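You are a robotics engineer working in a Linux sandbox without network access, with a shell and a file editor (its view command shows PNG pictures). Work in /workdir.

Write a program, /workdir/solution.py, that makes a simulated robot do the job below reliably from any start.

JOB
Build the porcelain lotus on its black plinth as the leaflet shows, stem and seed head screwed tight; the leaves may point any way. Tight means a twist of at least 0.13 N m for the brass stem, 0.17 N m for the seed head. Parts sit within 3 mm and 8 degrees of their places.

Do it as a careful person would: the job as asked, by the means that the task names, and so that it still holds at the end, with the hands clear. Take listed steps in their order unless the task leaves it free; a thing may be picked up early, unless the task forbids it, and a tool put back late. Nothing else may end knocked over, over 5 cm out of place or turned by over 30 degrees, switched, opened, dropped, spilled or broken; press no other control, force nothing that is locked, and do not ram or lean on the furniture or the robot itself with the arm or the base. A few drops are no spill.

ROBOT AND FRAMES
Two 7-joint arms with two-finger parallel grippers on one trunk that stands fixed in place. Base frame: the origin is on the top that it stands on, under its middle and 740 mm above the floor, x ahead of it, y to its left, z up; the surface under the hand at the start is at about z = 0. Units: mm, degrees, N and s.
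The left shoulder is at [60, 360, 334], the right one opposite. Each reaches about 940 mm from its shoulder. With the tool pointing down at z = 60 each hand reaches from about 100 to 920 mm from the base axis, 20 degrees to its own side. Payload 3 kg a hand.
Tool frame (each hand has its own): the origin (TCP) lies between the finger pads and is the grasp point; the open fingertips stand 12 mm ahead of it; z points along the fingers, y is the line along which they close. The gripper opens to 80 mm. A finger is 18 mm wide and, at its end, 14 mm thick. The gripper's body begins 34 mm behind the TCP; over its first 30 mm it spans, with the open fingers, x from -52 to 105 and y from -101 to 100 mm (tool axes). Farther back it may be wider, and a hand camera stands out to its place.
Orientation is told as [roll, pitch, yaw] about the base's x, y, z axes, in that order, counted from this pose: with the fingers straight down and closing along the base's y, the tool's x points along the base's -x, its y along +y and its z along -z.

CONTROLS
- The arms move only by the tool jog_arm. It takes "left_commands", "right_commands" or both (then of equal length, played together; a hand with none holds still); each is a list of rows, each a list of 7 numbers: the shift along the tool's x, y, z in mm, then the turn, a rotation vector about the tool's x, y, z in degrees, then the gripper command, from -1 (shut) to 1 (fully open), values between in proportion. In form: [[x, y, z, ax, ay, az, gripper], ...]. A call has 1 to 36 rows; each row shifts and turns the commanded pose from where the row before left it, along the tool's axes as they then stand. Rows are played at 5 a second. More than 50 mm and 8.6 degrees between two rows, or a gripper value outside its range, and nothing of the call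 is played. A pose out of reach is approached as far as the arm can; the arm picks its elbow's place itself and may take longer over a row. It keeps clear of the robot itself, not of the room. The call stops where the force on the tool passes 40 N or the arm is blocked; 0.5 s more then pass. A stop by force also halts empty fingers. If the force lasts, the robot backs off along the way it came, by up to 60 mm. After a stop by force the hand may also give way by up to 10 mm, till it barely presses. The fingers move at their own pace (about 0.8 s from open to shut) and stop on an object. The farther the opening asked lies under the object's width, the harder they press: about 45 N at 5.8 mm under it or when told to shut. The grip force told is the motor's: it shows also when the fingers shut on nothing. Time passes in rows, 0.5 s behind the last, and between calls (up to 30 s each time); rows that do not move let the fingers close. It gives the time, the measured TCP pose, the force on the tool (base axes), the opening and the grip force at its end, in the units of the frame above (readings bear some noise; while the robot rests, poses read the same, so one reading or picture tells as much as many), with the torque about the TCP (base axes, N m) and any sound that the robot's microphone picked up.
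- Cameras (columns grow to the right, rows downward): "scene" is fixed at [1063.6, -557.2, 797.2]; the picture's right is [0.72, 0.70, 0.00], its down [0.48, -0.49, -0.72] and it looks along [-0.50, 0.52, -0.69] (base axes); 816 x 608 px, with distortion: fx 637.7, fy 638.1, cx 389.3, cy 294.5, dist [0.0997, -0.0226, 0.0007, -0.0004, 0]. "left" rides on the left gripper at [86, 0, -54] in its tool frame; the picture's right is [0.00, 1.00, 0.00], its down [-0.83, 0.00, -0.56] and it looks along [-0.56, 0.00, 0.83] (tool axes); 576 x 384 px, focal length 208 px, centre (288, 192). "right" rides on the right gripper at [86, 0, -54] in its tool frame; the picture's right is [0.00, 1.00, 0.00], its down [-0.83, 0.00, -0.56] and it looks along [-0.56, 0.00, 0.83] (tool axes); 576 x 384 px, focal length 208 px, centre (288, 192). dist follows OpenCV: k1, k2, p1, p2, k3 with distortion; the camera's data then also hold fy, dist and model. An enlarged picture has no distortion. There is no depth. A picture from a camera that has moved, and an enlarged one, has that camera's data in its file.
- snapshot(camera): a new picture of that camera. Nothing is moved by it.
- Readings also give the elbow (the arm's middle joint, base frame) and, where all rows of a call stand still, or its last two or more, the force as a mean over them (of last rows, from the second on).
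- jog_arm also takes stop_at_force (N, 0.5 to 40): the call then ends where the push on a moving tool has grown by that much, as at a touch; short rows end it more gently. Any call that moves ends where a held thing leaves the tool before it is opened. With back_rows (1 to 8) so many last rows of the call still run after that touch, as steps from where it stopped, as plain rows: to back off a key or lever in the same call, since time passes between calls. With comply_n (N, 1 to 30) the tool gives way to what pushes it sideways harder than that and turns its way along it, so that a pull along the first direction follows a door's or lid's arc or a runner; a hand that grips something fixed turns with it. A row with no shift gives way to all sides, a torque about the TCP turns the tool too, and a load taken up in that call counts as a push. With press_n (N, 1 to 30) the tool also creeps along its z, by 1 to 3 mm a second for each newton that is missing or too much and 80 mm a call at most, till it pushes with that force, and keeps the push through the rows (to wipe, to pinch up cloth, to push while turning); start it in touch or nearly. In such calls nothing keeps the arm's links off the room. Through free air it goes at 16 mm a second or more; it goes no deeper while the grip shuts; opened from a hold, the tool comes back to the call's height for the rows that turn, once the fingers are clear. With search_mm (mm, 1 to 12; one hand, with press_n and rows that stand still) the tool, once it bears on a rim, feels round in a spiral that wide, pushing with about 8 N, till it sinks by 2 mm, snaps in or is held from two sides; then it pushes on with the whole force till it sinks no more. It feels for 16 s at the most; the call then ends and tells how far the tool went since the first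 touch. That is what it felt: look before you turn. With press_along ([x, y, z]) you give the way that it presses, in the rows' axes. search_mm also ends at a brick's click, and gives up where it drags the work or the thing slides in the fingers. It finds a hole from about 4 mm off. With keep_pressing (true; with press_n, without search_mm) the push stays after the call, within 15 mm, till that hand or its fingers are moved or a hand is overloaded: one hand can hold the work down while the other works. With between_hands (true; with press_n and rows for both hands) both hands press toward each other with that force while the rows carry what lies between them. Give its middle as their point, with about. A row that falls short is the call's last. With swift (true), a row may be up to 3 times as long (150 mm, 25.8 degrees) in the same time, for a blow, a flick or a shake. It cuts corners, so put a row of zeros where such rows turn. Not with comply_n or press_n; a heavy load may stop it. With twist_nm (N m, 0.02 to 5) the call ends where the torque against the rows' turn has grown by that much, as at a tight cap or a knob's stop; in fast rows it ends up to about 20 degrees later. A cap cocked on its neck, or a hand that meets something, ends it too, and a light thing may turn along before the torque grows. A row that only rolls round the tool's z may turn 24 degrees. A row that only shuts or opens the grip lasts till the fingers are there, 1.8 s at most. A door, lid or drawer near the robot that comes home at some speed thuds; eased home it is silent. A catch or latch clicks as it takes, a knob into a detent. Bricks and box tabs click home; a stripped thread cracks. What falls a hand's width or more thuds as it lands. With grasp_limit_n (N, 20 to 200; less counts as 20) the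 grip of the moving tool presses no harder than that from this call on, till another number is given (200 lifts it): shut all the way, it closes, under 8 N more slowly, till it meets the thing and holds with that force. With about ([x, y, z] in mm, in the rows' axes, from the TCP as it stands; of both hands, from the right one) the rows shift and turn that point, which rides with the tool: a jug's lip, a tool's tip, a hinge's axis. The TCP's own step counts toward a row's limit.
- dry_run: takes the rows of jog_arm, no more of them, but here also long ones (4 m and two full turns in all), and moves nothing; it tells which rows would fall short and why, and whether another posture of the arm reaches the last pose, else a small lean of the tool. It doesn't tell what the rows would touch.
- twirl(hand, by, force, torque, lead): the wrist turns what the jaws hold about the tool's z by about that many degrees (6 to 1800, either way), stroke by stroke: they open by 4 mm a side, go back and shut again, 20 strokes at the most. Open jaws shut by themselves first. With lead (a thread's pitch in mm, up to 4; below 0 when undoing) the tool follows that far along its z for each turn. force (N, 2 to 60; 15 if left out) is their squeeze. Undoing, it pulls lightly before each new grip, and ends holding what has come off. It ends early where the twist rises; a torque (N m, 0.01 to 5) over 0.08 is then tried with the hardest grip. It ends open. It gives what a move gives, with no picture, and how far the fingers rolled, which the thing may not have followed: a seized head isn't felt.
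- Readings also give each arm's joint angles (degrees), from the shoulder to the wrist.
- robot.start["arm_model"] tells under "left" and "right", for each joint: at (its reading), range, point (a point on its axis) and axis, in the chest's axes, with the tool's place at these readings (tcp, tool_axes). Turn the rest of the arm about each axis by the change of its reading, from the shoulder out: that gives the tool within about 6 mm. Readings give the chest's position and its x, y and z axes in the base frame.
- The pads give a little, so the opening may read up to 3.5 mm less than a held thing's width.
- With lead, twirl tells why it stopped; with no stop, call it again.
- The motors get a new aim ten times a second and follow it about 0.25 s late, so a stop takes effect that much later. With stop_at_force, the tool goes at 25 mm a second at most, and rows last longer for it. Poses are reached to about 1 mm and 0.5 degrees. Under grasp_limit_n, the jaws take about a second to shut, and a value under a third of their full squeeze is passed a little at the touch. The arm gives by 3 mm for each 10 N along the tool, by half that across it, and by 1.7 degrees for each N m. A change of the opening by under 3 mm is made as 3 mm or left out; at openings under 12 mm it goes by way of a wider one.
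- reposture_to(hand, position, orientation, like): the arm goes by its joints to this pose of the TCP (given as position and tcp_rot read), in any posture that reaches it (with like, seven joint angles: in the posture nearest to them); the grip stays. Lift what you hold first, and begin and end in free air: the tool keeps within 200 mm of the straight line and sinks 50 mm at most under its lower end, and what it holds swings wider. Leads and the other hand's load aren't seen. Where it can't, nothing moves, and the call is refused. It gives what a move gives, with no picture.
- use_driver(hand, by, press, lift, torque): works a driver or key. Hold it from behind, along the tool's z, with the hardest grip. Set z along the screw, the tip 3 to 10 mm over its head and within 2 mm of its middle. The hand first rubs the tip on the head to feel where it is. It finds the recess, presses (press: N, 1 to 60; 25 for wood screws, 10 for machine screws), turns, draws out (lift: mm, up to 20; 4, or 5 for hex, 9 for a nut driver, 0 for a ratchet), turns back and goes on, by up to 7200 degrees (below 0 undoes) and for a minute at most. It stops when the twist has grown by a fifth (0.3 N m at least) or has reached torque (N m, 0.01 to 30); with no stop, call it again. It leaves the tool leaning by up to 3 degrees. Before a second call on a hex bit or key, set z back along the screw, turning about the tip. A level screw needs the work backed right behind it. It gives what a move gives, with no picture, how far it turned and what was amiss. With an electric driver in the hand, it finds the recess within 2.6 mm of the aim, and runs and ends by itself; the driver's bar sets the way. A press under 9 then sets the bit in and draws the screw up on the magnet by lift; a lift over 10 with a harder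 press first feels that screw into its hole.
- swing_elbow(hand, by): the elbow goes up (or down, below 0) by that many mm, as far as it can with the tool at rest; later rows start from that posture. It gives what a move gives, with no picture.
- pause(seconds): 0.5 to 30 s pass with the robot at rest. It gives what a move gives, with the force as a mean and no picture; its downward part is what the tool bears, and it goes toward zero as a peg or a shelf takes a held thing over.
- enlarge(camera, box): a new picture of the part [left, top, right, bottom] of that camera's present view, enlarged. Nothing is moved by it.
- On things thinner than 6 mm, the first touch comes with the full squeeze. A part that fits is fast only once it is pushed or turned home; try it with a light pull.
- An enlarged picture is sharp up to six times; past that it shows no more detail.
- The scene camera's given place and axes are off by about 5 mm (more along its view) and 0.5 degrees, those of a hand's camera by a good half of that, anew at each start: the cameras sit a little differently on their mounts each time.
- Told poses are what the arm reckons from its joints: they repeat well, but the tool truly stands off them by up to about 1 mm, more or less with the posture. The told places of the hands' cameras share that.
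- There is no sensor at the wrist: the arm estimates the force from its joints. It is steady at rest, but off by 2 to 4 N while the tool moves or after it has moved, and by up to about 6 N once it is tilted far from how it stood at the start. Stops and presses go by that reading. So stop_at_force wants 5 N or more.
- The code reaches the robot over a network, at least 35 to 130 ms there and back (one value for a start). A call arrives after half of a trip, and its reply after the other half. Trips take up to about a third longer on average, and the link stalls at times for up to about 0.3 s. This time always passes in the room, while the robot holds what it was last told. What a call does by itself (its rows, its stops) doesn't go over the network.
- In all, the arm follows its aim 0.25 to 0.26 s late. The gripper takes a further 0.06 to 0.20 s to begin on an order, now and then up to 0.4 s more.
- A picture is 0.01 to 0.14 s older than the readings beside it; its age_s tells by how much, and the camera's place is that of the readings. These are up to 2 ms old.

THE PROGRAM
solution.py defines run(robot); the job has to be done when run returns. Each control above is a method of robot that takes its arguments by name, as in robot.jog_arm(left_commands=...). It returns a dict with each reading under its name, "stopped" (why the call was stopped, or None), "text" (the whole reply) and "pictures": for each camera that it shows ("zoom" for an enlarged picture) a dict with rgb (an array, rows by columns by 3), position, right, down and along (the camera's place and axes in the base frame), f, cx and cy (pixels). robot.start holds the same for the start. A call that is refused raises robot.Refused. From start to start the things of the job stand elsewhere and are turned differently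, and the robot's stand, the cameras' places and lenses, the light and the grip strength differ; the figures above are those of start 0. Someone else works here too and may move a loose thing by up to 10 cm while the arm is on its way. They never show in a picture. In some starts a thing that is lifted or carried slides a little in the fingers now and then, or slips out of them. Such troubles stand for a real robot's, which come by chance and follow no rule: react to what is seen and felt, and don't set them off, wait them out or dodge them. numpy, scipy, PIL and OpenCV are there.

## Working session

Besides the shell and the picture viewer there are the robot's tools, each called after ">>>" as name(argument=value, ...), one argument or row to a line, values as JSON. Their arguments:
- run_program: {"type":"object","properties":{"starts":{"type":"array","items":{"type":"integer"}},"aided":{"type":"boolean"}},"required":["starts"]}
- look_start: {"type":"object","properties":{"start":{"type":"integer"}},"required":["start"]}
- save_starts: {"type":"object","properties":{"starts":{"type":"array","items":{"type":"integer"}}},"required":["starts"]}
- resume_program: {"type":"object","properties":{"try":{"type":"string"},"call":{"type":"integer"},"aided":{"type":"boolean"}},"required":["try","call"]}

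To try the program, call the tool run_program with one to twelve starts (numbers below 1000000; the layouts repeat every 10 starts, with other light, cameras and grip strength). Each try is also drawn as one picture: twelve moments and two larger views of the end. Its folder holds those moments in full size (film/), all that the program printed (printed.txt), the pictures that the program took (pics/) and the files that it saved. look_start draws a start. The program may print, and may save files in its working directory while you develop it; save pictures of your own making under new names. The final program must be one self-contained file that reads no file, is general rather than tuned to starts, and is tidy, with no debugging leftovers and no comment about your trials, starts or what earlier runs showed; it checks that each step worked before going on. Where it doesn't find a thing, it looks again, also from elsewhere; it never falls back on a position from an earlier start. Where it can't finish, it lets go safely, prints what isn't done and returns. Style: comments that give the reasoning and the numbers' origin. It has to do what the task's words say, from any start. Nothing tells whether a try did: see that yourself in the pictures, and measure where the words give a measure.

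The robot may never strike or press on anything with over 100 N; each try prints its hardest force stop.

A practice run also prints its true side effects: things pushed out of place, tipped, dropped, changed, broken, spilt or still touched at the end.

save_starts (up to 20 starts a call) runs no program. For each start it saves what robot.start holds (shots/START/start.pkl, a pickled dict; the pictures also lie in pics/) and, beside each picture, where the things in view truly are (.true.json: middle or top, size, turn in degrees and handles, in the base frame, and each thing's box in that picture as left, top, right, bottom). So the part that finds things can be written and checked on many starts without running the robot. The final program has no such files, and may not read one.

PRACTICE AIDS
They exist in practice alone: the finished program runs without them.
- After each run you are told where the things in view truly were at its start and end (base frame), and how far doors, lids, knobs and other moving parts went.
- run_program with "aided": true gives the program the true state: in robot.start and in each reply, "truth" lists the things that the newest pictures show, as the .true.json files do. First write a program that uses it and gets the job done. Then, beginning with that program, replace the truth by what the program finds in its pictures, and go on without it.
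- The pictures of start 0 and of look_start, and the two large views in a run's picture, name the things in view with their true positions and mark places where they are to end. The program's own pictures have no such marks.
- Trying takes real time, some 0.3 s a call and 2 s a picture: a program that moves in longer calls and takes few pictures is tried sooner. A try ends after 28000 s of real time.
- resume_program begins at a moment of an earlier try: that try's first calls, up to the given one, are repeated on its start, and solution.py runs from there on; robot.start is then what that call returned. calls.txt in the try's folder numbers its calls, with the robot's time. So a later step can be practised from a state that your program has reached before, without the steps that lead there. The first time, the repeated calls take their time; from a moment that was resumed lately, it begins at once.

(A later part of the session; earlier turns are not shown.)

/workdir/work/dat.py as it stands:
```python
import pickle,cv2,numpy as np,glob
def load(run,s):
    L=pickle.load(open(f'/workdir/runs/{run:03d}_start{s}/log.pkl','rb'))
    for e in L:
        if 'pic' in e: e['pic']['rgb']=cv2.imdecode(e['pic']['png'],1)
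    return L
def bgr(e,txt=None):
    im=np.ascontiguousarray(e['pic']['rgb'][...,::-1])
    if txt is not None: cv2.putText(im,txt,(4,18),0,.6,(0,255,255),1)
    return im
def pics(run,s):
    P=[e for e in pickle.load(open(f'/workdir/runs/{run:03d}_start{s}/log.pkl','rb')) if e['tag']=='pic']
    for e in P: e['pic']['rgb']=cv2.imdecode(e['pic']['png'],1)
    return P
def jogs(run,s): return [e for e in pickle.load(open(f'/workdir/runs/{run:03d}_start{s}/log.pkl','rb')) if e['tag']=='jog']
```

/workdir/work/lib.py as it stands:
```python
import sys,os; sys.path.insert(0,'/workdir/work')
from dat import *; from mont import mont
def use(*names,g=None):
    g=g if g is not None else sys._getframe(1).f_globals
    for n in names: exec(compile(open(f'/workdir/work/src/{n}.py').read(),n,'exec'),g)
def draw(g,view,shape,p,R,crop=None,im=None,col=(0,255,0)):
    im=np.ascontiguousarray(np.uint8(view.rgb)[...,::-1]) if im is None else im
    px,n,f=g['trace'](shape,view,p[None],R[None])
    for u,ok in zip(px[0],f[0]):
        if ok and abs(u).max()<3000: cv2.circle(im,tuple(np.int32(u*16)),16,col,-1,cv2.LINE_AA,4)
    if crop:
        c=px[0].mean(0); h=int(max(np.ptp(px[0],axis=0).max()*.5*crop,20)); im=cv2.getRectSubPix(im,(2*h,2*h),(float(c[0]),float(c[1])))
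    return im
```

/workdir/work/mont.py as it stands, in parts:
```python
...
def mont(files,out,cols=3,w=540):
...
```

```bash
cd /workdir/work && for s in 21 24; do echo "=== $s"; grep -v ' X ' ../runs/016_start$s/log.txt | cut -c1-230 | head -75; done
```

```text
=== 21
[   1.4] mount right [-2.49  2.18  7.89 -0.    0.    0.2 ]
[   3.3] mount left [ 1.12 -0.42 -6.57 -0.   -0.    0.27]
[   3.3] == 0 stem elbows [[164.1, -360.9, 644.0], [164.0, 354.3, 644.0]]
[   3.3]   #4 fit_plinth 0.78 plinth [470.46  -7.69   0.  ] ax [ 0.   0.  57.3] yaw 0.0 TRUE [470.0, -10.0, 21.0] yaw 90.0 tilt 0
[   7.2]   #6 recognise stem at [ 404.   -237.92   20.  ] 0.63 stem [ 395.02 -229.38   10.  ] ax [ 0.  -0.  57.3] yaw -0.0 TRUE [395.0, -230.0, 101.0] yaw 180.0 tilt 0
[   7.2]   grasp right [ 395.02 -229.38  165.  ] (np.float64(0.0), array([0., 0., 0.]))
[   9.2]   #7 pick_up 0.65 stem [ 395.98 -229.72   10.  ] ax [ 0.  -0.  57.3] yaw -0.0 TRUE [395.0, -230.0, 101.0] yaw 180.0 tilt 0
[  16.7]     picked stem [  1.1   0.  154.7] ax [ -0.4   -0.   -57.29] yaw -0.2 w 8.0 34.5
[  19.2]   #8 look_in_hand 0.65 stem [527.31  -6.49 101.62] ax [ 1.02 -0.2  57.29] yaw -0.1 TRUE [529.0, -7.0, 191.0] yaw 180.0 tilt 1
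[  19.2]     held stem [  2.56   0.34 153.28] ax [ -0.96  -0.13 -57.29] yaw 16.0 w 8.0
[  20.3]   #9 post [469.86  -9.34   0.  ] plinth [470.46  -7.69   0.  ]
[  22.1]   #10 look_in_hand 0.63 stem [469.8   -8.06  51.4 ] ax [ 0.9  -0.15 57.29] yaw 0.4 TRUE [471.0, -9.0, 142.0] yaw -180.0 tilt 1
[  22.1]     held stem [  2.19   0.29 154.28] ax [ -0.81  -0.11 -57.29] yaw 38.2 w 8.0
[  25.9]    jog thread right stopped in row 1 (right hand): the force on the tool changed [] [] [471.3, -9.8, 189.8] [0.5, -0.7, 0.6] 8.0
[  25.9]   threaded base [469.38  -9.53  35.52] lowest 35.0 tcp [471.3  -9.8 189.8] (np.float64(0.5999999999999943), array([ 0. , -0.1,  0. ])) [0.5, -0.7, 0.6]
[  32.0]   hold left [472.   39.9  42.7] [-1.8, -0.8, 20.9]
[  33.9]     turn right 51 T [-0.12, 0.4, 0.16] F [-0.2, -1.5, -0.2] 34.4 8.0 [470.7 -10.6 189.6]
[  37.9]     turn right -270 T [-0.13, 0.24, 0.1] F [3.0, 0.6, 0.9] 0.1 20.0 [471.9  -9.6 190.3]
[  44.4]     turn right 270 T [-0.13, 0.11, 0.21] F [-3.0, 0.7, -0.2] 27.6 8.0 [469.7  -9.7 188.3]
[  49.0]     turn right -271 T [-0.14, 0.38, 0.08] F [3.1, 0.7, 1.3] 0.2 20.0 [471.8  -9.9 188.5]
[  55.5]     turn right 270 T [-0.01, 0.19, -0.05] F [0.7, -2.5, 0.8] 26.9 8.0 [470.   -9.6 188. ]
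[  59.7]     turn right -270 T [-0.11, 0.38, 0.11] F [2.9, 0.9, 0.1] 0.0 20.0 [471.8  -9.5 187.4]
[  66.3]     turn right 270 T [-0.18, 0.14, 0.0] F [-0.8, -0.9, 2.4] 26.9 8.0 [470.5  -9.9 187.3]
[  70.6]     turn right -270 T [-0.12, 0.43, 0.08] F [3.2, 0.7, 0.8] 0.1 20.0 [471.8  -9.4 187. ]
[  77.2]     turn right 270 T [0.2, 0.17, 0.15] F [-0.4, -3.3, 2.1] 27.2 8.0 [470.5 -10.3 185.6]
[  81.3]     turn right -270 T [-0.02, 0.54, 0.03] F [3.9, 0.4, 1.7] 0.0 20.0 [471.5  -9.3 186. ]
[  88.0]     turn right 270 T [-0.25, 0.13, 0.11] F [-2.3, -5.6, 4.3] 28.1 8.0 [470.7 -11.7 185.6]
[  92.4]     turn right -270 T [-0.14, 0.13, 0.27] F [0.1, 0.9, 0.3] 0.0 20.0 [472.   -9.7 185.3]
[  97.7]     turn right 70 T [-0.26, 0.16, 0.24] F [-2.8, -6.3, 3.1] 20.1 7.9 [471.  -11.1 185.2]
[ 159.9]    jog screw right stopped in row 2 (right hand): the torque grew by the amount [] [] [474.1, -16.7, 46.0] [3.4, -0.4, 0.1] 23.6
[ 167.5]    jog screw right stopped in row 6 (right hand): the torque grew by the amount [] [] [468.1, -13.6, 46.3] [-2.7, 2.0, 1.2] 23.4
[ 204.8]   #11 fit_plinth 0.78 plinth [473.99 -11.61   0.  ] ax [ 0.   0.  57.3] yaw 86.4 TRUE [473.0, -13.0, 21.0] yaw 86.0 tilt 0
[ 204.8]   #11 inspect 0.46 stem [473.67 -11.61  29.82] ax [ 0.   0.  57.3] yaw 0.0 TRUE [473.0, -13.0, 121.0] yaw 176.0 tilt 0
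[ 204.8] == 1 seed head elbows [[147.1, -341.0, 648.1], [162.1, 355.1, 644.0]]
[ 206.3]   #14 fit_plinth 0.76 plinth [472.95 -11.32   0.  ] ax [ 0.   0.  57.3] yaw 86.2 TRUE [473.0, -13.0, 21.0] yaw 86.0 tilt 0
[ 209.9]   #16 recognise seed head at [392.   225.54  20.  ] 0.80 seed head [394.44 226.19  10.  ] ax [-0.  -0.  57.3] yaw 22.3 TRUE [395.0, 226.0, 23.0] yaw 176.0 tilt 0
[ 209.9]   grasp left [394.44 226.19  34.  ] (np.float64(0.0), array([ 0., -0.,  0.]))
[ 212.1]   #17 pick_up 0.67 seed head [395.26 225.94  10.  ] ax [-0.  -0.  57.3] yaw 22.0 TRUE [395.0, 226.0, 23.0] yaw 176.0 tilt 0
[ 219.9]     picked seed head [ 0.08 -0.13 24.  ] ax [  0.4    0.3  -57.29] yaw 95.8 w 26.1 21.5
[ 222.0]   #18 look_in_hand 0.63 seed head [533.28 -10.38 233.05] ax [-0.73 -0.3  57.29] yaw 22.7 TRUE [534.0, -11.0, 245.0] yaw 177.0 tilt 0
[ 222.0]     held seed head [ 1.12  0.13 22.44] ax [  0.73  -0.3  -57.3 ] yaw 123.5 w 26.1
[ 223.0]   #19 post [472.8  -13.43   0.  ] plinth [472.95 -11.32   0.  ]
[ 224.0]   #20 look_in_hand 0.64 seed head [472.92 -13.05 222.88] ax [-0.7  -0.38 57.3 ] yaw 22.8 TRUE [473.0, -13.0, 235.0] yaw 177.0 tilt 0
[ 224.0]     held seed head [ 0.99  0.16 22.54] ax [  0.77  -0.31 -57.3 ] yaw 96.8 w 26.1
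[ 226.1]    jog thread left stopped in row 1 (left hand): the force on the tool changed  [] [] [473.4, -13.4, 231.4] [-0.6, 2.7, 1.8] 26.0
[ 228.0]   #21 look_in_hand 0.65 seed head [532.01  -9.85 231.71] ax [ 0.45 -0.83 57.3 ] yaw 22.3 TRUE [533.0, -10.0, 244.0] yaw 176.0 tilt 1
[ 228.0]     held seed head [ 1.    0.37 22.83] ax [ -0.67  -0.9  -57.29] yaw 122.9 w 26.0
[ 228.9]   #22 post [471.24 -13.     0.  ] plinth [472.95 -11.32   0.  ]
[ 230.0]   #23 look_in_hand 0.66 seed head [471.21 -12.73 223.06] ax [ 1.09 -0.76 57.29] yaw 22.2 TRUE [472.0, -13.0, 235.0] yaw 176.0 tilt 2
[ 230.0]     held seed head [ 1.32  0.31 22.65] ax [ -0.81  -0.83 -57.3 ] yaw 116.8 w 26.0
[ 233.6]    jog thread left stopped in row 1 (left hand): the force on the tool changed  [] [] [472.3, -12.9, 231.8] [-1.3, 2.2, 2.0] 26.0
[ 235.5]   #24 look_in_hand 0.66 seed head [530.97 -11.4  231.83] ax [ 1.04 -0.8  57.3 ] yaw 20.1 TRUE [532.0, -12.0, 244.0] yaw 174.0 tilt 2
[ 235.5]     held seed head [ 1.71  0.31 22.44] ax [ -0.96  -0.74 -57.31] yaw 122.4 w 26.0
[ 236.4]   #25 post [470.07 -11.5    0.  ] plinth [472.95 -11.32   0.  ]
[ 237.6]   #26 look_in_hand 0.66 seed head [469.83 -11.58 222.22] ax [ 0.56 -0.65 57.32] yaw 20.3 TRUE [471.0, -12.0, 234.0] yaw 174.0 tilt 1
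[ 237.6]     held seed head [ 1.64  0.32 22.5 ] ax [ -0.99  -0.73 -57.31] yaw 136.9 w 26.0
[ 241.1]    jog thread left stopped in row 1 (left hand): the force on the tool changed  [] [] [473.0, -12.4, 235.1] [-0.6, 1.3, 1.1] 26.0
[ 243.0]   #27 look_in_hand 0.34 seed head [521.36 -17.69 240.2 ] ax [28.43 -4.4  49.59] yaw 19.0 TRUE [532.0, -12.0, 244.0] yaw 174.0 tilt 4
[ 243.0] SETBACK in look_in_hand the seed head cannot be made out in the hand
[ 253.5] == 1 seed head elbows [[163.9, -366.1, 643.0], [164.0, 356.1, 644.1]]
[ 253.5]   #30 fit_plinth 0.76 plinth [470.73  -9.18   0.  ] ax [ 0.   0.  57.3] yaw 86.7 TRUE [470.0, -11.0, 21.0] yaw 87.0 tilt 0
[ 257.6]   #32 recognise seed head at [390.   225.02  20.  ] 0.76 seed head [393.1  226.68  10.  ] ax [-0.  -0.  57.3] yaw 20.2 TRUE [394.0, 226.0, 23.0] yaw 174.0 tilt 0
[ 257.6]   grasp left [393.1  226.68  34.  ] (np.float64(20.0), array([-0., -0.,  0.]))
[ 260.9]   #33 pick_up 0.76 seed head [394.11 225.78  10.  ] ax [-0.  -0.  57.3] yaw 20.3 TRUE [394.0, 226.0, 23.0] yaw 174.0 tilt 0
[ 269.9]     picked seed head [-0.17  0.13 23.7 ] ax [ -0.1   -0.3  -57.29] yaw 143.6 w 26.0 21.2
[ 271.9]   #34 look_in_hand 0.63 seed head [529.93  -9.91 231.89] ax [-0.31 -0.73 57.29] yaw 0.5 TRUE [531.0, -10.0, 243.0] yaw 155.0 tilt 0
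[ 271.9]     held seed head [ 1.16  0.22 21.59] ax [  0.32  -0.63 -57.3 ] yaw 140.8 w 26.0
[ 272.7]   #35 post [470.08 -11.53   0.  ] plinth [470.73  -9.18   0.  ]
[ 273.8]   #36 look_in_hand 0.65 seed head [470.45 -11.65 223.15] ax [-0.65 -0.47 57.3 ] yaw 0.7 TRUE [471.0, -12.0, 235.0] yaw 155.0 tilt 0
[ 273.8]     held seed head [ 0.66  0.19 21.87] ax [  0.5   -0.53 -57.31] yaw 122.8 w 26.0
[ 276.0]    jog thread left stopped in row 1 (left hand): the force on the tool changed  [] [] [470.6, -11.4, 230.9] [-0.6, 1.8, 1.1] 26.0
[ 277.9]   #37 look_in_hand 0.64 seed head [529.6   -8.42 231.49] ax [-0.21 -0.13 57.32] yaw 1.2 TRUE [530.0, -8.0, 243.0] yaw 155.0 tilt 0
[ 277.9]     held seed head [ 0.88  0.13 21.75] ax [  0.52  -0.36 -57.32] yaw 141.2 w 26.0
[ 278.8]   #38 post [468.76 -11.41   0.  ] plinth [470.73  -9.18   0.  ]
[ 279.9]   #39 look_in_hand 0.66 seed head [469.26 -11.59 223.01] ax [-0.56 -0.67 57.32] yaw 1.2 TRUE [470.0, -11.0, 234.0] yaw 155.0 tilt 0
=== 24
[   1.2] mount right [-0.41 -1.55  0.75  0.    0.    0.37]
[   3.1] mount left [ 1.3   0.17 -2.69  0.   -0.   -0.02]
[   3.1] == 0 stem elbows [[164.0, -355.0, 643.9], [163.1, 355.2, 644.1]]
[   3.1]   #4 fit_plinth 0.77 plinth [470.3   -8.64   0.  ] ax [ 0.   0.  57.3] yaw -0.1 TRUE [470.0, -10.0, 21.0] yaw 90.0 tilt 0
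[   9.4]   #6 recognise stem at [466.   692.79  20.  ] 0.25 stem [481.5  703.51   0.  ] ax [ 0.  -0.  57.3] yaw -0.0 TRUE [395.0, -230.0, 101.0] yaw 180.0 tilt 0
[  11.9]   #8 recognise stem at [468.   664.79  20.  ] 0.20 stem [485.25 683.29  10.  ] ax [-0.  -0.  57.3] yaw -0.0 TRUE [395.0, -230.0, 101.0] yaw 180.0 tilt 0
[  14.4]   #10 recognise stem at [490.   682.79  20.  ] 0.24 stem [497.59 696.03   0.  ] ax [-0.   0.  57.3] yaw -0.0 TRUE [395.0, -230.0, 101.0] yaw 180.0 tilt 0
[  17.0]   #12 recognise stem at [490.   702.79  20.  ] 0.24 stem [497.94 720.97  30.  ] ax [ 0.   0.  57.3] yaw 0.0 TRUE [395.0, -230.0, 101.0] yaw 180.0 tilt 0
[  19.8]   #14 recognise stem at [468.   708.79  20.  ] 0.28 stem [480.63 725.71  30.  ] ax [ 0.   0.  57.3] yaw -0.0 TRUE [395.0, -230.0, 101.0] yaw 180.0 tilt 0
[  26.8]   #16 recognise stem at [ 402.   -236.41   20.  ] 0.60 stem [ 394.95 -229.83   10.  ] ax [-0.   0.  57.3] yaw 0.0 TRUE [395.0, -230.0, 101.0] yaw 180.0 tilt 0
[  26.8]   grasp right [ 394.95 -229.83  165.  ] (np.float64(0.0), array([-0., -0.,  0.]))
[  28.6]   #17 pick_up 0.61 stem [ 396.33 -229.43   10.  ] ax [-0.   0.  57.3] yaw 0.0 TRUE [395.0, -230.0, 101.0] yaw 180.0 tilt 0
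[  36.9]     picked stem [  0.04  -0.   154.7 ] ax [ -0.1   0.  -57.3] yaw 0.4 w 7.9 41.1
[  39.4]   #18 look_in_hand 0.64 stem [528.18  -8.35 101.95] ax [ 0.61  0.04 57.3 ] yaw 0.5 TRUE [529.0, -9.0, 191.0] yaw -180.0 tilt 0
[  39.4]     held stem [  1.96  -0.25 153.34] ax [ -0.73   0.09 -57.3 ] yaw -113.4 w 7.9
[  40.5]   #19 post [469.45  -8.91   0.  ] plinth [470.3   -8.64   0.  ]
[  42.3]   #20 look_in_hand 0.67 stem [469.62  -8.26  52.35] ax [ 0.52  0.05 57.31] yaw 0.5 TRUE [470.0, -9.0, 141.0] yaw -180.0 tilt 0
[  42.3]     held stem [  1.92  -0.31 153.36] ax [ -0.72   0.12 -57.31] yaw -145.9 w 7.9
[  46.1]    jog thread right stopped in row 1 (right hand): the force on the tool changed [] [] [470.9, -9.4, 190.0] [0.6, -0.6, -2.4] 7.9
[  46.1]   threaded base [469.51  -9.2   36.64] lowest 35.0 tcp [470.9  -9.4 190. ] (np.float64(0.9003490665592722), array([ 0.2, -0.2,  0. ])) [0.6, -0.6, -2.4]
[  52.2]   hold left [471.7  39.1  42.8] [0.1, 0.8, 21.0]
[  54.2]     turn right 51 T [0.09, -0.37, 0.0] F [-1.8, -6.2, -2.4] 41.0 7.9 [470.8 -10.1 189.8]
[  58.5]     turn right -270 T [0.09, -0.19, 0.07] F [-0.2, -0.3, -1.5] 0.1 20.1 [471.3  -8.1 190.4]
[  63.6]     turn right 270 T [-0.13, -0.18, 0.11] F [-3.9, 0.4, -1.2] 31.9 7.9 [469.5  -9.  188.6]
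[  67.7]     turn right -271 T [0.15, -0.22, 0.04] F [-0.3, -1.7, -1.6] 0.1 20.1 [470.7  -9.2 188.4]
[  74.3]     turn right 270 T [-0.19, -0.36, 0.09] F [-4.8, 1.3, 3.2] 31.8 7.9 [469.2  -9.  188.5]
[  78.7]     turn right -271 T [0.09, -0.1, 0.11] F [-0.3, -1.2, -0.2] 0.0 20.1 [470.6  -9.5 187.4]
[  85.7]     turn right 270 T [0.12, 0.0, 0.09] F [-5.6, 1.7, -0.2] 27.7 7.9 [469.2  -8.5 186.2]
[  90.0]     turn right -270 T [0.08, -0.02, 0.06] F [0.6, -0.8, -1.6] 0.2 20.1 [470.9  -9.2 186. ]
[  96.6]     turn right 270 T [0.13, -0.1, 0.1] F [-3.2, -1.8, 3.3] 30.6 7.9 [469.5  -8.9 186.7]
[ 101.2]     turn right -271 T [0.12, 0.02, -0.05] F [0.5, -1.5, -0.9] 0.0 20.1 [470.5  -9.8 186. ]
[ 107.0]     turn right 270 T [0.02, -0.1, 0.06] F [-3.8, 1.2, -0.9] 32.4 7.9 [469.1  -8.8 184.8]
[ 111.5]     turn right -271 T [0.1, -0.16, 0.11] F [-0.4, -0.6, -1.6] 0.1 20.1 [470.9  -9.1 185.8]
[ 116.4]     turn right 70 T [0.03, -0.04, -0.13] F [0.4, -2.2, -0.9] 27.1 7.9 [471.1 -10.4 185. ]
[ 171.5]    jog screw right stopped in row 2 (right hand): the torque grew by the amount [] [] [471.7, -15.2, 46.8] [-2.3, -0.8, 1.1] 23.4
[ 177.9]    jog screw right stopped in row 2 (right hand): the torque grew by the amount [] [] [471.5, -14.9, 45.6] [-2.6, -0.6, 1.5] 23.4
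[ 216.2]   #21 fit_plinth 0.76 plinth [470.5   -8.22   0.  ] ax [ 0.   0.  57.3] yaw 0.0 TRUE [470.0, -10.0, 21.0] yaw 90.0 tilt 0
[ 216.2]   #21 inspect 0.56 stem [470.6   -8.22  13.33] ax [ 0.   0.  57.3] yaw 0.0 TRUE [470.0, -10.0, 121.0] yaw -179.0 tilt 0
[ 216.2] == 1 seed head elbows [[145.9, -337.8, 648.1], [163.0, 355.0, 643.9]]
[ 218.5]   #24 fit_plinth 0.74 plinth [471.03  -8.13   0.  ] ax [ 0.   0.  57.3] yaw -0.0 TRUE [470.0, -10.0, 21.0] yaw 90.0 tilt 0
[ 222.2]   #26 recognise seed head at [400.  216.8  20. ] 0.76 seed head [402.74 217.75  10.  ] ax [-0.  -0.  57.3] yaw 28.3 TRUE [402.0, 219.0, 23.0] yaw -177.0 tilt 0
[ 222.2]   grasp left [402.74 217.75  34.  ] (np.float64(0.0), array([ 0., -0.,  0.]))
[ 224.4]   #27 pick_up 0.61 seed head [402.46 218.56  10.  ] ax [-0.  -0.  57.3] yaw 28.1 TRUE [402.0, 219.0, 23.0] yaw -177.0 tilt 0
[ 233.7]     picked seed head [ 0.09  0.04 23.8 ] ax [  0.1  -0.1 -57.3] yaw -61.8 w 26.1 24.8
[ 235.7]   #28 look_in_hand 0.63 seed head [530.93  -7.77 233.14] ax [-1.06 -0.13 57.29] yaw 28.5 TRUE [531.0, -8.0, 245.0] yaw -177.0 tilt 0
[ 235.7]     held seed head [ 1.19  0.34 22.09] ax [  0.97  -0.41 -57.29] yaw -43.0 w 26.1
[ 236.6]   #29 post [470.72  -9.93   0.  ] plinth [471.03  -8.13   0.  ]
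[ 237.7]   #30 look_in_hand 0.64 seed head [470.44 -10.51 222.45] ax [-0.87 -0.58 57.29] yaw 28.5 TRUE [471.0, -11.0, 234.0] yaw -177.0 tilt 0
[ 237.7]     held seed head [ 1.4   0.33 21.99] ax [  0.85  -0.4  -57.3 ] yaw -63.7 w 26.1
[ 239.7]    jog thread left stopped in row 1 (left hand): the force on the tool changed  [] [] [473.2, -9.8, 234.8] [-0.7, -0.3, 0.5] 26.1
[ 242.4]   #31 look_in_hand 0.62 seed head [529.38  -6.4  233.42] ax [ 0.46 -0.34 57.3 ] yaw 29.5 TRUE [530.0, -6.0, 245.0] yaw -176.0 tilt 1
[ 242.4]     held seed head [ 1.78  0.34 21.81] ax [ -0.06  -0.44 -57.3 ] yaw -83.8 w 26.1
[ 243.5]   #32 post [470.73 -10.01   0.  ] plinth [471.03  -8.13   0.  ]
[ 244.6]   #33 look_in_hand 0.52 seed head [458.21 -10.1  231.88] ax [31.92  1.13 47.58] yaw 29.8 TRUE [471.0, -10.0, 234.0] yaw -176.0 tilt 1
[ 244.6]     held seed head [14.4   0.21 13.35] ax [-31.96   0.65 -47.57] yaw 26.2 w 26.1
[ 247.9]    jog thread left stopped in row 1 (left hand): the force on the tool changed  [] [] [475.0, -12.7, 226.5] [-0.8, -0.2, 0.0] 26.1
[ 247.9]   threaded base [471.06 -10.27 207.41] lowest 207.0 tcp [475.  -12.7 226.5] (np.float64(-27.118847815216697), array([  0.53, -33.6 ,   0.  ])) [-0.8, -0.2, 0.0]
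[ 255.0]   hold right [472.5 -60.7  43.8] [-2.5, -1.6, 23.1]
[ 258.2]     turn left 90 T [0.13, -0.17, -0.11] F [0.1, -3.6, 2.7] 24.2 26.1 [468.6 -14.4 226.9]
[ 261.9]     turn left -168 T [0.06, -0.14, -0.1] F [0.0, 0.8, 0.2] 0.2 38.0 [468.3 -13.8 225.8]
[ 266.9] SETBACK in screw the seed head is not on its thread
[ 279.1] == 1 seed head elbows [[165.1, -359.1, 642.9], [164.1, 366.2, 643.9]]
[ 279.1]   #36 fit_plinth 0.75 plinth [470.92  -8.36   0.  ] ax [ 0.   0.  57.3] yaw -0.1 TRUE [470.0, -10.0, 21.0] yaw 90.0 tilt 0
[ 282.5]   #38 recognise seed head at [ 514.   -106.01   20.  ] 0.26 seed head [515.46 -99.28 -10.11] ax [-1.2  -9.05 56.56] yaw 11.1 TRUE [512.0, -101.0, 13.0] yaw -145.0 tilt 90
[ 285.2]   #40 recognise seed head at [472.     7.99  20.  ] 0.00 None TRUE [512.0, -101.0, 13.0] yaw -145.0 tilt 90
[ 292.6]   #43 fit_plinth 0.73 plinth [471.51  -8.45   0.  ] ax [ 0.   0.  57.3] yaw 0.4 TRUE [470.0, -10.0, 21.0] yaw 90.0 tilt 0
[ 299.7]   #46 fit_plinth 0.57 plinth [469.95  -7.42   0.  ] ax [ 0.   0.  57.3] yaw -0.1 TRUE [470.0, -10.0, 21.0] yaw 90.0 tilt 0
[ 304.4]   #48 recognise seed head at [ 516.   -107.41   20.  ] 0.24 seed head [ 511.02 -104.74   -2.26] ax [ 4.12  4.47 56.97] yaw -2.0 TRUE [512.0, -101.0, 13.0] yaw -145.0 tilt 90
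[ 319.6]   #53 fit_plinth 0.72 plinth [470.14  -9.08   0.  ] ax [ 0.   0.  57.3] yaw 0.0 TRUE [470.0, -10.0, 21.0] yaw 90.0 tilt 0
[ 325.4]   #55 recognise seed head at [ 512.   -100.71   20.  ] 0.25 seed head [ 514.53 -103.84   -7.57] ax [-0.   0.  57.3] yaw 15.5 TRUE [512.0, -101.0, 13.0] yaw -145.0 tilt 90
[ 325.4] SETBACK in find no seed head is to be seen
[ 327.9] == 1 seed head elbows [[163.9, -358.9, 644.0], [164.9, 366.8, 643.3]]
[ 327.9]   #58 fit_plinth 0.75 plinth [470.97  -8.74   0.  ] ax [ 0.   0.  57.3] yaw -0.1 TRUE [470.0, -10.0, 21.0] yaw 90.0 tilt 0
[ 332.3]   #60 recognise seed head at [ 514.   -106.01   20.  ] 0.25 seed head [ 509.52 -100.63   -0.07] ax [ 5.53 -1.67 57.  ] yaw 1.7 TRUE [512.0, -101.0, 13.0] yaw -145.0 tilt 90
[ 339.3]   #63 fit_plinth 0.73 plinth [471.6   -8.36   0.  ] ax [ 0.   0.  57.3] yaw 0.3 TRUE [470.0, -10.0, 21.0] yaw 90.0 tilt 0
```

```bash
cd /workdir/work && for s in 30; do echo "=== $s"; grep -v ' X \| turn \|held ' ../runs/016_start$s/log.txt | cut -c1-200 | sed 's/np.float64//g; s/ax \[[^]]*\]//' | head -70; done; grep -l -i 'crack' ../runs/016_start*/log.txt; grep -h -i 'sound' ../runs/016_start*/log.txt | cut -c1-200
```

```text
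=== 30
[   1.5] mount right [ 0.61  0.51 -3.5   0.    0.   -0.26]
[   3.2] mount left [-1.03 -0.21  1.38  0.    0.   -0.07]
[   3.2] == 0 stem elbows [[164.3, -356.8, 644.1], [162.8, 354.9, 644.0]]
[   3.2]   #4 fit_plinth 0.78 plinth [471.19  -8.27   0.  ]  yaw 0.1 TRUE [470.0, -10.0, 21.0] yaw 90.0 tilt 0
[   7.4]   #6 recognise stem at [ 408.   -241.51   20.  ] 0.62 stem [ 400.97 -235.41   10.  ]  yaw 0.0 TRUE [400.0, -236.0, 101.0] yaw 179.0 tilt 0
[   7.4]   grasp right [ 400.97 -235.41  165.  ] ((0.0), array([ 0., -0.,  0.]))
[   9.2]   #7 pick_up 0.68 stem [ 401.39 -235.51   10.  ]  yaw 0.0 TRUE [400.0, -236.0, 101.0] yaw 179.0 tilt 0
[  17.6]     picked stem [ -0.46  -0.27 154.6 ]  yaw 90.1 w 8.0 43.9
[  19.3]   #8 look_in_hand 0.63 stem [530.5   -8.92 103.53]  yaw -0.1 TRUE [531.0, -9.0, 190.0] yaw 179.0 tilt 0
[  20.4]   #9 post [469.58  -9.     0.  ] plinth [471.19  -8.27   0.  ]
[  21.5]   #10 look_in_hand 0.62 stem [469.63  -8.93  53.02]  yaw 0.4 TRUE [471.0, -10.0, 140.0] yaw 179.0 tilt 0
[  25.2]    jog thread right stopped in row 1 (right hand): the force on the tool changed [] [] [471.0, -9.6, 189.8] [1.0, -0.3, -0.3] 8.0
[  27.2]   #11 look_in_hand 0.64 stem [528.02  -7.67 102.89]  yaw 0.4 TRUE [530.0, -9.0, 190.0] yaw 179.0 tilt 1
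[  28.5]   #12 post [468.7   -9.01   0.  ] plinth [471.19  -8.27   0.  ]
[  29.6]   #13 look_in_hand 0.62 stem [469.51  -9.13  53.13]  yaw 0.3 TRUE [471.0, -10.0, 140.0] yaw 179.0 tilt 0
[  33.2]    jog thread right stopped in row 1 (right hand): the force on the tool changed [] [] [470.7, -9.3, 190.0] [-1.8, -1.5, 1.8] 8.0
[  35.4]   #14 look_in_hand 0.63 stem [527.24  -6.79 103.7 ]  yaw 0.9 TRUE [529.0, -7.0, 191.0] yaw 179.0 tilt 1
[  36.5]   #15 post [468.06 -10.02   0.  ] plinth [471.19  -8.27   0.  ]
[  37.6]   #16 look_in_hand 0.63 stem [467.49 -10.55  53.01]  yaw 0.8 TRUE [470.0, -11.0, 140.0] yaw 179.0 tilt 1
[  41.1]    jog thread right stopped in row 1 (right hand): the force on the tool changed [] [] [472.7, -10.1, 195.6] [-1.4, 0.4, 0.3] 8.0
[  42.8]   #17 look_in_hand 0.60 stem [528.33  -7.63 104.27]  yaw 1.3 TRUE [530.0, -8.0, 191.0] yaw 180.0 tilt 1
[  44.0]   #18 post [468.11 -10.55   0.  ] plinth [471.19  -8.27   0.  ]
[  45.1]   #19 look_in_hand 0.63 stem [468.28 -10.18  53.51]  yaw 1.3 TRUE [470.0, -11.0, 141.0] yaw 180.0 tilt 1
[  48.5]    jog thread right stopped in row 1 (right hand): the force on the tool changed [] [] [472.3, -8.9, 195.4] [1.7, -0.2, 1.4] 8.0
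[  50.2]   #20 look_in_hand 0.63 stem [527.77  -7.4  103.89]  yaw 1.3 TRUE [530.0, -8.0, 191.0] yaw 180.0 tilt 1
[  51.4]   #21 post [467.3  -10.72   0.  ] plinth [471.19  -8.27   0.  ]
[  52.4]   #22 look_in_hand 0.63 stem [467.06  -9.82  53.24]  yaw 1.3 TRUE [469.0, -11.0, 140.0] yaw 180.0 tilt 1
[  56.1]    jog thread right stopped in row 1 (right hand): the force on the tool changed [] [] [470.0, -10.1, 189.9] [-1.8, -2.6, 0.7] 8.0
[  58.1]   #23 look_in_hand 0.62 stem [526.17  -7.06 103.03]  yaw 1.4 TRUE [529.0, -7.0, 190.0] yaw 180.0 tilt 1
[  59.2]   #24 post [465.62  -8.38   0.  ] plinth [471.19  -8.27   0.  ]
[  60.5]   #25 look_in_hand 0.61 stem [467.1  -10.11  48.23]  yaw 1.4 TRUE [467.0, -10.0, 140.0] yaw 180.0 tilt 1
[  64.1]    jog thread right stopped in row 1 (right hand): the force on the tool changed [] [] [467.2, -8.4, 195.4] [0.5, -0.8, 1.0] 8.0
[  66.0]   #26 look_in_hand 0.67 stem [527.5   -7.   101.28]  yaw 1.0 TRUE [529.0, -8.0, 191.0] yaw 179.0 tilt 1
[  67.2]   #27 post [465.65  -8.39   0.  ] plinth [471.19  -8.27   0.  ]
[  68.3]   #28 look_in_hand 0.64 stem [465.04  -8.    54.17]  yaw 1.0 TRUE [468.0, -9.0, 142.0] yaw 179.0 tilt 1
[  71.9]    jog thread right stopped in row 1 (right hand): the force on the tool changed [] [] [469.2, -9.0, 189.9] [0.4, 1.9, -1.8] 8.0
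[  73.8]   #29 look_in_hand 0.64 stem [526.58  -7.67 102.67]  yaw 1.2 TRUE [529.0, -8.0, 190.0] yaw 179.0 tilt 1
[  75.0]   #30 post [464.87 -12.17   0.  ] plinth [471.19  -8.27   0.  ]
[  76.0]   #31 look_in_hand 0.65 stem [464.81 -12.39  52.02]  yaw 1.1 TRUE [467.0, -13.0, 139.0] yaw 179.0 tilt 1
[  79.5]    jog thread right stopped in row 1 (right hand): the force on the tool changed [] [] [469.9, -12.6, 195.4] [0.4, 0.9, -0.2] 8.0
[  81.2]   #32 look_in_hand 0.64 stem [527.27  -6.09 104.42]  yaw 1.7 TRUE [530.0, -7.0, 191.0] yaw 179.0 tilt 1
[  82.3]   #33 post [464.06 -11.64   0.  ] plinth [471.19  -8.27   0.  ]
[  83.6]   #34 look_in_hand 0.63 stem [463.97 -11.63  50.86]  yaw 1.6 TRUE [466.0, -12.0, 140.0] yaw 179.0 tilt 1
[  87.1]    jog thread right stopped in row 1 (right hand): the force on the tool changed [] [] [471.1, -11.3, 195.2] [-0.1, -0.3, 0.3] 8.0
[  89.0]   #35 look_in_hand 0.66 stem [526.29  -7.51 101.66]  yaw 1.1 TRUE [528.0, -8.0, 191.0] yaw 179.0 tilt 1
[  90.2]   #36 post [464.66 -12.19   0.  ] plinth [471.19  -8.27   0.  ]
[  91.4]   #37 look_in_hand 0.65 stem [464.01 -13.21  52.48]  yaw 1.1 TRUE [466.0, -13.0, 142.0] yaw 179.0 tilt 2
[  95.0]    jog thread right stopped in row 1 (right hand): the force on the tool changed [] [] [470.5, -9.4, 195.1] [2.0, 0.4, -0.7] 8.0
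[  97.0]   #38 look_in_hand 0.65 stem [526.23  -8.51 102.02]  yaw 1.1 TRUE [528.0, -8.0, 191.0] yaw 179.0 tilt 1
[  98.1]   #39 post [464.63 -12.18   0.  ] plinth [471.19  -8.27   0.  ]
[  99.2]   #40 look_in_hand 0.65 stem [464.79 -12.5   53.07]  yaw 1.4 TRUE [467.0, -13.0, 142.0] yaw 179.0 tilt 1
[ 102.7]    jog thread right stopped in row 1 (right hand): the force on the tool changed [] [] [467.9, -10.6, 195.1] [0.0, -0.7, 2.2] 8.0
[ 104.6]   #41 look_in_hand 0.66 stem [527.03  -6.36 102.17]  yaw 1.6 TRUE [529.0, -7.0, 192.0] yaw 179.0 tilt 1
[ 105.7]   #42 post [464.72 -11.43   0.  ] plinth [471.19  -8.27   0.  ]
[ 106.8]   #43 look_in_hand 0.64 stem [465.28 -12.26  52.29]  yaw 1.5 TRUE [467.0, -12.0, 142.0] yaw 179.0 tilt 2
[ 109.0]    jog thread right stopped in row 1 (right hand): the force on the tool changed [] [] [467.2, -10.7, 195.1] [0.7, 0.6, 0.8] 8.0
[ 110.9]   #44 look_in_hand 0.64 stem [526.04  -6.75 102.51]  yaw 1.6 TRUE [529.0, -7.0, 192.0] yaw 179.0 tilt 2
[ 112.0]   #45 post [464.09 -11.67   0.  ] plinth [471.19  -8.27   0.  ]
[ 113.1]   #46 look_in_hand 0.66 stem [465.05 -12.91  52.86]  yaw 1.4 TRUE [467.0, -13.0, 142.0] yaw 178.0 tilt 1
[ 116.7]    jog thread right stopped in row 1 (right hand): the force on the tool changed [] [] [468.6, -13.7, 195.2] [0.7, -1.0, -0.1] 8.0
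[ 118.6]   #47 look_in_hand 0.66 stem [526.61  -6.32 101.97]  yaw 1.5 TRUE [529.0, -7.0, 191.0] yaw 178.0 tilt 2
[ 119.7]   #48 post [464.76 -12.11   0.  ] plinth [471.19  -8.27   0.  ]
[ 121.0]   #49 look_in_hand 0.64 stem [463.71 -11.96  52.81]  yaw 1.8 TRUE [467.0, -13.0, 142.0] yaw 179.0 tilt 2
[ 123.8]    jog thread right stopped in row 1 (right hand): the force on the tool changed [] [] [471.2, -13.2, 194.9] [0.9, 0.4, 0.3] 8.0
[ 124.8] SETBACK in thread the stem does not go on
[ 134.2] == 0 stem elbows [[161.9, -355.1, 644.1], [162.8, 354.9, 644.0]]
[ 134.2]   #52 fit_plinth 0.77 plinth [465.42 -10.56   0.  ]  yaw -0.3 TRUE [464.0, -13.0, 21.0] yaw 90.0 tilt 0
[ 138.2]   #54 recognise stem at [470.   -28.69  20.  ] 0.60 stem [470.01 -40.92  30.  ]  yaw 0.0 TRUE [469.0, -42.0, 121.0] yaw 176.0 tilt 0
[ 138.2]   grasp right [470.01 -40.92 185.  ] ((20.0), array([ 0., -0.,  0.]))
[ 140.3]   #55 pick_up 0.68 stem [470.52 -40.57  30.  ]  yaw 0.0 TRUE [469.0, -42.0, 121.0] yaw 176.0 tilt 0
```

```bash
cd /workdir/work && for s in 30 27 33; do echo "=== $s"; grep  'SETBACK\|jog thread\|inspect\|recognise seed\|pick_up\|jog put\|jog clear' ../runs/016_start$s/log.txt | cut -c1-200 | sed 's/np.float64//g; s/ax \[[^]]*\]//; s/stopped in row . (.* hand): the force on the tool//' | awk -v s=$s '{ if (s!=30 || substr($0,2,6)+0>135) print }' | head -42; done
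```

```text
=== 30
[ 140.3]   #55 pick_up 0.68 stem [470.52 -40.57  30.  ]  yaw 0.0 TRUE [469.0, -42.0, 121.0] yaw 176.0 tilt 0
[ 155.3]    jog thread right  changed [] [] [465.8, -12.3, 189.1] [0.6, -1.2, -1.8] 8.0
[ 328.8]   #59 inspect 0.55 stem [465.61 -11.33  29.76]  yaw 0.0 TRUE [465.0, -13.0, 121.0] yaw 157.0 tilt 0
[ 334.9]   #64 recognise seed head at [402.   212.57  20.  ] 0.84 seed head [404.88 214.72  10.  ]  yaw 25.2 TRUE [405.0, 214.0, 23.0] yaw 179.0 tilt 0
[ 337.4]   #65 pick_up 0.08 seed head [402.08 216.54  10.  ]  yaw 27.9 TRUE [448.0, 262.0, 23.0] yaw 176.0 tilt 0
[ 337.4] SETBACK in pick_up the seed head is no longer where it was
[ 347.3]   #70 recognise seed head at [452.   269.37  20.  ] 0.83 seed head [455.71 271.59  10.  ]  yaw 21.5 TRUE [456.0, 271.0, 23.0] yaw 176.0 tilt 0
[ 349.8]   #71 pick_up 0.76 seed head [456.16 270.55  10.  ]  yaw 21.6 TRUE [456.0, 271.0, 23.0] yaw 176.0 tilt 0
[ 368.0]    jog thread left  changed  [] [] [466.1, -13.1, 231.6] [0.3, 1.5, -0.1] 25.5
[ 577.2]   #75 inspect 0.07 seed head [465.24 -12.31 179.8 ]  yaw 40.2 TRUE [465.0, -13.0, 213.0] yaw -164.0 tilt 0
=== 27
[   9.5]   #7 pick_up 0.64 stem [ 395.75 -230.32   10.  ]  yaw 0.0 TRUE [395.0, -230.0, 101.0] yaw 180.0 tilt 0
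[  26.1]    jog thread right  changed [] [] [471.7, -10.1, 190.4] [-0.9, -0.9, 0.8] 8.0
[ 189.3]   #11 inspect 0.54 stem [472.37  -6.64  17.31]  yaw 0.0 TRUE [472.0, -8.0, 121.0] yaw 171.0 tilt 0
[ 194.8]   #16 recognise seed head at [344.   298.02  20.  ] 0.73 seed head [347.12 299.61  10.  ]  yaw 5.6 TRUE [346.0, 299.0, 23.0] yaw 57.0 tilt 0
[ 197.7]   #17 pick_up 0.73 seed head [346.93 299.29  10.  ]  yaw 5.4 TRUE [346.0, 299.0, 23.0] yaw 57.0 tilt 0
[ 217.3]    jog thread left  changed  [] [] [472.2, -7.8, 230.7] [-3.4, 2.1, 3.4] 26.0
[ 224.3]    jog thread left  changed  [] [] [471.5, -6.0, 230.9] [-2.2, 1.2, 2.7] 26.0
[ 232.0]    jog thread left  changed  [] [] [474.6, -3.7, 231.2] [-1.3, 0.8, 0.9] 26.0
[ 236.0] SETBACK in look_in_hand the seed head cannot be made out in the hand
[ 242.1]    jog put_back left stopped in row 1 (left hand): the arm was blocked (arm near  [] [] [350.1, 298.4, 67.8] [-0.9, -0.2, 0.0] 26.0
[ 253.8]   #34 recognise seed head at [300.   277.22  20.  ] 0.32 seed head [294.6  275.94  -9.67]  yaw 42.8 TRUE [294.0, 275.0, 13.0] yaw 167.0 tilt 180
[ 264.5]   #39 recognise seed head at [298.   278.32  20.  ] 0.32 seed head [295.82 274.15  -9.74]  yaw 41.6 TRUE [294.0, 275.0, 13.0] yaw 167.0 tilt 180
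[ 294.4]   #49 recognise seed head at [298.   274.01  20.  ] 0.33 seed head [295.38 274.07  -8.25]  yaw 41.3 TRUE [294.0, 275.0, 13.0] yaw 167.0 tilt 180
[ 294.4] SETBACK in find no seed head is to be seen
[ 302.0]   #54 recognise seed head at [298.   276.01  20.  ] 0.32 seed head [295.4  274.22  -9.69]  yaw 40.8 TRUE [294.0, 275.0, 13.0] yaw 167.0 tilt 180
[ 313.4]   #59 recognise seed head at [298.   278.11  20.  ] 0.33 seed head [294.61 275.92  -9.14]  yaw 41.8 TRUE [294.0, 275.0, 13.0] yaw 167.0 tilt 180
[ 320.4]   #61 recognise seed head at [474.    14.86  20.  ] 0.00 None TRUE [294.0, 275.0, 13.0] yaw 167.0 tilt 180
[ 349.1]   #71 recognise seed head at [300.   273.72  20.  ] 0.33 seed head [294.6  275.8   -8.76]  yaw 15.2 TRUE [294.0, 275.0, 13.0] yaw 167.0 tilt 180
[ 349.1] SETBACK in find no seed head is to be seen
[ 355.3]   #76 recognise seed head at [300.   276.82  20.  ] 0.33 seed head [295.92 273.95  -9.71]  yaw 40.7 TRUE [294.0, 275.0, 13.0] yaw 167.0 tilt 180
[ 367.4]   #81 recognise seed head at [296.   279.11  20.  ] 0.31 seed head [294.84 275.63  -9.93]  yaw 40.8 TRUE [294.0, 275.0, 13.0] yaw 167.0 tilt 180
[ 398.2]   #91 recognise seed head at [300.   273.91  20.  ] 0.32 seed head [294.18 275.89  -8.02]  yaw 42.3 TRUE [294.0, 275.0, 13.0] yaw 167.0 tilt 180
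[ 398.2] SETBACK in find no seed head is to be seen
[ 406.1]   #96 recognise seed head at [300.   276.91  20.  ] 0.31 seed head [294.27 275.97  -9.16]  yaw 39.1 TRUE [294.0, 275.0, 13.0] yaw 167.0 tilt 180
[ 418.4]   #101 recognise seed head at [298.   276.71  20.  ] 0.32 seed head [294.68 275.8   -9.6 ]  yaw 41.9 TRUE [294.0, 275.0, 13.0] yaw 167.0 tilt 180
[ 445.9]   #111 recognise seed head at [300.   272.32  20.  ] 0.31 seed head [294.19 274.01  -9.25]  yaw 40.2 TRUE [294.0, 275.0, 13.0] yaw 167.0 tilt 180
[ 445.9] SETBACK in find no seed head is to be seen
=== 33
[   9.7]   #7 pick_up 0.62 stem [ 396.39 -229.7    10.  ]  yaw -0.0 TRUE [395.0, -230.0, 101.0] yaw 180.0 tilt 0
[  27.5]    jog thread right  changed [] [] [468.9, -9.9, 191.0] [0.5, 1.4, -1.4] 8.0
[ 211.1]   #11 inspect 0.55 stem [467.83 -13.83  28.43]  yaw 0.0 TRUE [469.0, -16.0, 121.0] yaw 174.0 tilt 0
[ 217.2]   #16 recognise seed head at [548.   342.46  20.  ] 0.70 seed head [545.08 342.07  10.  ]  yaw 12.9 TRUE [544.0, 342.0, 23.0] yaw 116.0 tilt 0
[ 220.1]   #17 pick_up 0.72 seed head [545.02 342.41  10.  ]  yaw 13.0 TRUE [544.0, 342.0, 23.0] yaw 116.0 tilt 0
[ 239.8]    jog thread left  changed  [] [] [470.8, -17.0, 234.5] [-0.8, -0.1, -0.3] 25.9
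[ 247.3]    jog thread left  changed  [] [] [470.1, -17.0, 233.7] [-2.6, 0.2, -1.3] 25.9
[ 254.8]    jog thread left  changed  [] [] [471.5, -16.6, 233.8] [-0.8, 0.5, -0.7] 25.9
[ 259.1] SETBACK in look_in_hand the seed head cannot be made out in the hand
[ 275.7]   #34 recognise seed head at [546.   343.06  20.  ] 0.74 seed head [543.73 341.9   10.  ]  yaw 11.4 TRUE [543.0, 342.0, 23.0] yaw 114.0 tilt 0
[ 278.8]   #35 pick_up 0.68 seed head [543.62 342.01  10.  ]  yaw 11.4 TRUE [543.0, 342.0, 23.0] yaw 114.0 tilt 0
[ 297.0]    jog thread left  changed  [] [] [471.5, -16.9, 234.6] [-0.2, 0.9, 0.4] 25.5
[ 305.8]    jog thread left  changed  [] [] [471.6, -16.8, 234.6] [-1.1, 0.0, 1.0] 25.5
[ 313.8]    jog thread left  changed  [] [] [472.6, -17.2, 234.4] [-1.2, -0.1, 0.6] 25.5
[ 320.2]    jog thread left  changed  [] [] [471.8, -15.4, 234.5] [-0.4, 0.0, 0.0] 25.5
[ 327.1]    jog thread left  changed  [] [] [469.9, -16.3, 230.5] [-1.7, -1.3, 0.7] 25.5
[ 334.6]    jog thread left  changed  [] [] [468.9, -12.4, 230.7] [-1.8, -1.0, 2.0] 25.5
[ 336.6] SETBACK in look_in_hand the seed head cannot be made out in the hand
[ 353.3]   #59 recognise seed head at [546.   343.17  20.  ] 0.76 seed head [542.18 341.44  10.  ]  yaw 12.2 TRUE [541.0, 342.0, 23.0] yaw 115.0 tilt 0
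[ 356.7]   #60 pick_up 0.67 seed head [541.89 342.37  10.  ]  yaw 12.1 TRUE [541.0, 342.0, 23.0] yaw 115.0 tilt 0
[ 374.7]    jog thread left  changed  [] [] [468.5, -11.7, 233.9] [0.7, -0.7, -1.0] 25.9
[ 382.8]    jog thread left  changed  [] [] [467.2, -11.9, 230.1] [-1.2, 2.2, 0.9] 25.9
[ 391.3]    jog thread left  changed  [] [] [469.4, -11.1, 233.8] [0.1, 1.3, -0.4] 25.9
[ 399.2]    jog thread left  changed  [] [] [468.4, -10.4, 233.3] [2.1, -0.1, 0.1] 25.9
[ 407.7]    jog thread left  changed  [] [] [467.6, -10.1, 233.5] [0.6, 0.0, -0.6] 25.9
[ 416.0]    jog thread left  changed  [] [] [466.2, -10.8, 230.0] [-1.1, -0.6, 0.3] 25.9
[ 422.6]    jog thread left  changed  [] [] [464.9, -11.2, 233.4] [1.2, -0.3, -1.5] 25.9
[ 424.7] SETBACK in look_in_hand the seed head cannot be made out in the hand
[ 430.5]    jog put_back left  changed  [] [] [541.4, 341.1, 33.0] [-2.3, 1.8, -0.7] 25.9
[ 440.0]   #87 recognise seed head at [542.   340.76  20.  ] 0.61 seed head [540.72 339.74  10.  ]  yaw 13.4 TRUE [540.0, 339.0, 23.0] yaw 116.0 tilt 0
[ 442.4]   #88 pick_up 0.67 seed head [540.88 338.79  10.  ]  yaw 13.2 TRUE [540.0, 339.0, 23.0] yaw 116.0 tilt 0
[ 460.5]    jog thread left  changed  [] [] [464.9, -10.2, 231.0] [-0.9, 1.3, -0.5] 25.9
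[ 675.5]   #92 inspect 0.11 seed head [463.19 -11.16 179.94]  yaw -1.4 TRUE [463.0, -10.0, 213.0] yaw 127.0 tilt 0
```

```bash
cd /workdir/work && python3 - <<'E'
from lib import *
P=pics(16,30); Q=pics(16,27); S=pics(16,24)
mont([bgr(P[75],'30 inspect head'),bgr(P[59],'30 inspect stem'),bgr(S[33],'24 in hand'),bgr(P[10],'30 stem in hand'),bgr(S[32],'24 post'),bgr(S[38],'24 fallen')],'a.png',3,520)
for e in jogs(16,27):
    if e['ctx']=='put_back': print(e['r']['stopped'], e['r']['left_position'], e['r']['left_tcp_rot'], e['r']['left_joint angles'], e['r']['left_elbow'], len(e['rows']))
E
```

```text
None [474.0, -4.8, 253.9] [0.3, -0.1, -1.1] [-24.4, 15.2, 68.1, 122.8, -18.1, 52.9, 53.1] [194.0, 337.1, 631.1] 1
None [347.6, 300.4, 68.9] [-0.1, -0.1, -0.4] [-42.9, 0.7, 53.1, 173.8, -4.5, 5.7, 14.3] [143.8, 347.9, 649.0] 13
stopped in row 1 (left hand): the arm was blocked (arm near the robot's body); the commanded pose is now the measured one [350.1, 298.4, 67.8] [0.1, -0.6, -0.3] [-50.4, 2.4, 55.6, 172.8, -22.7, 5.6, 27.4] [151.1, 363.2, 648.1] 1
```

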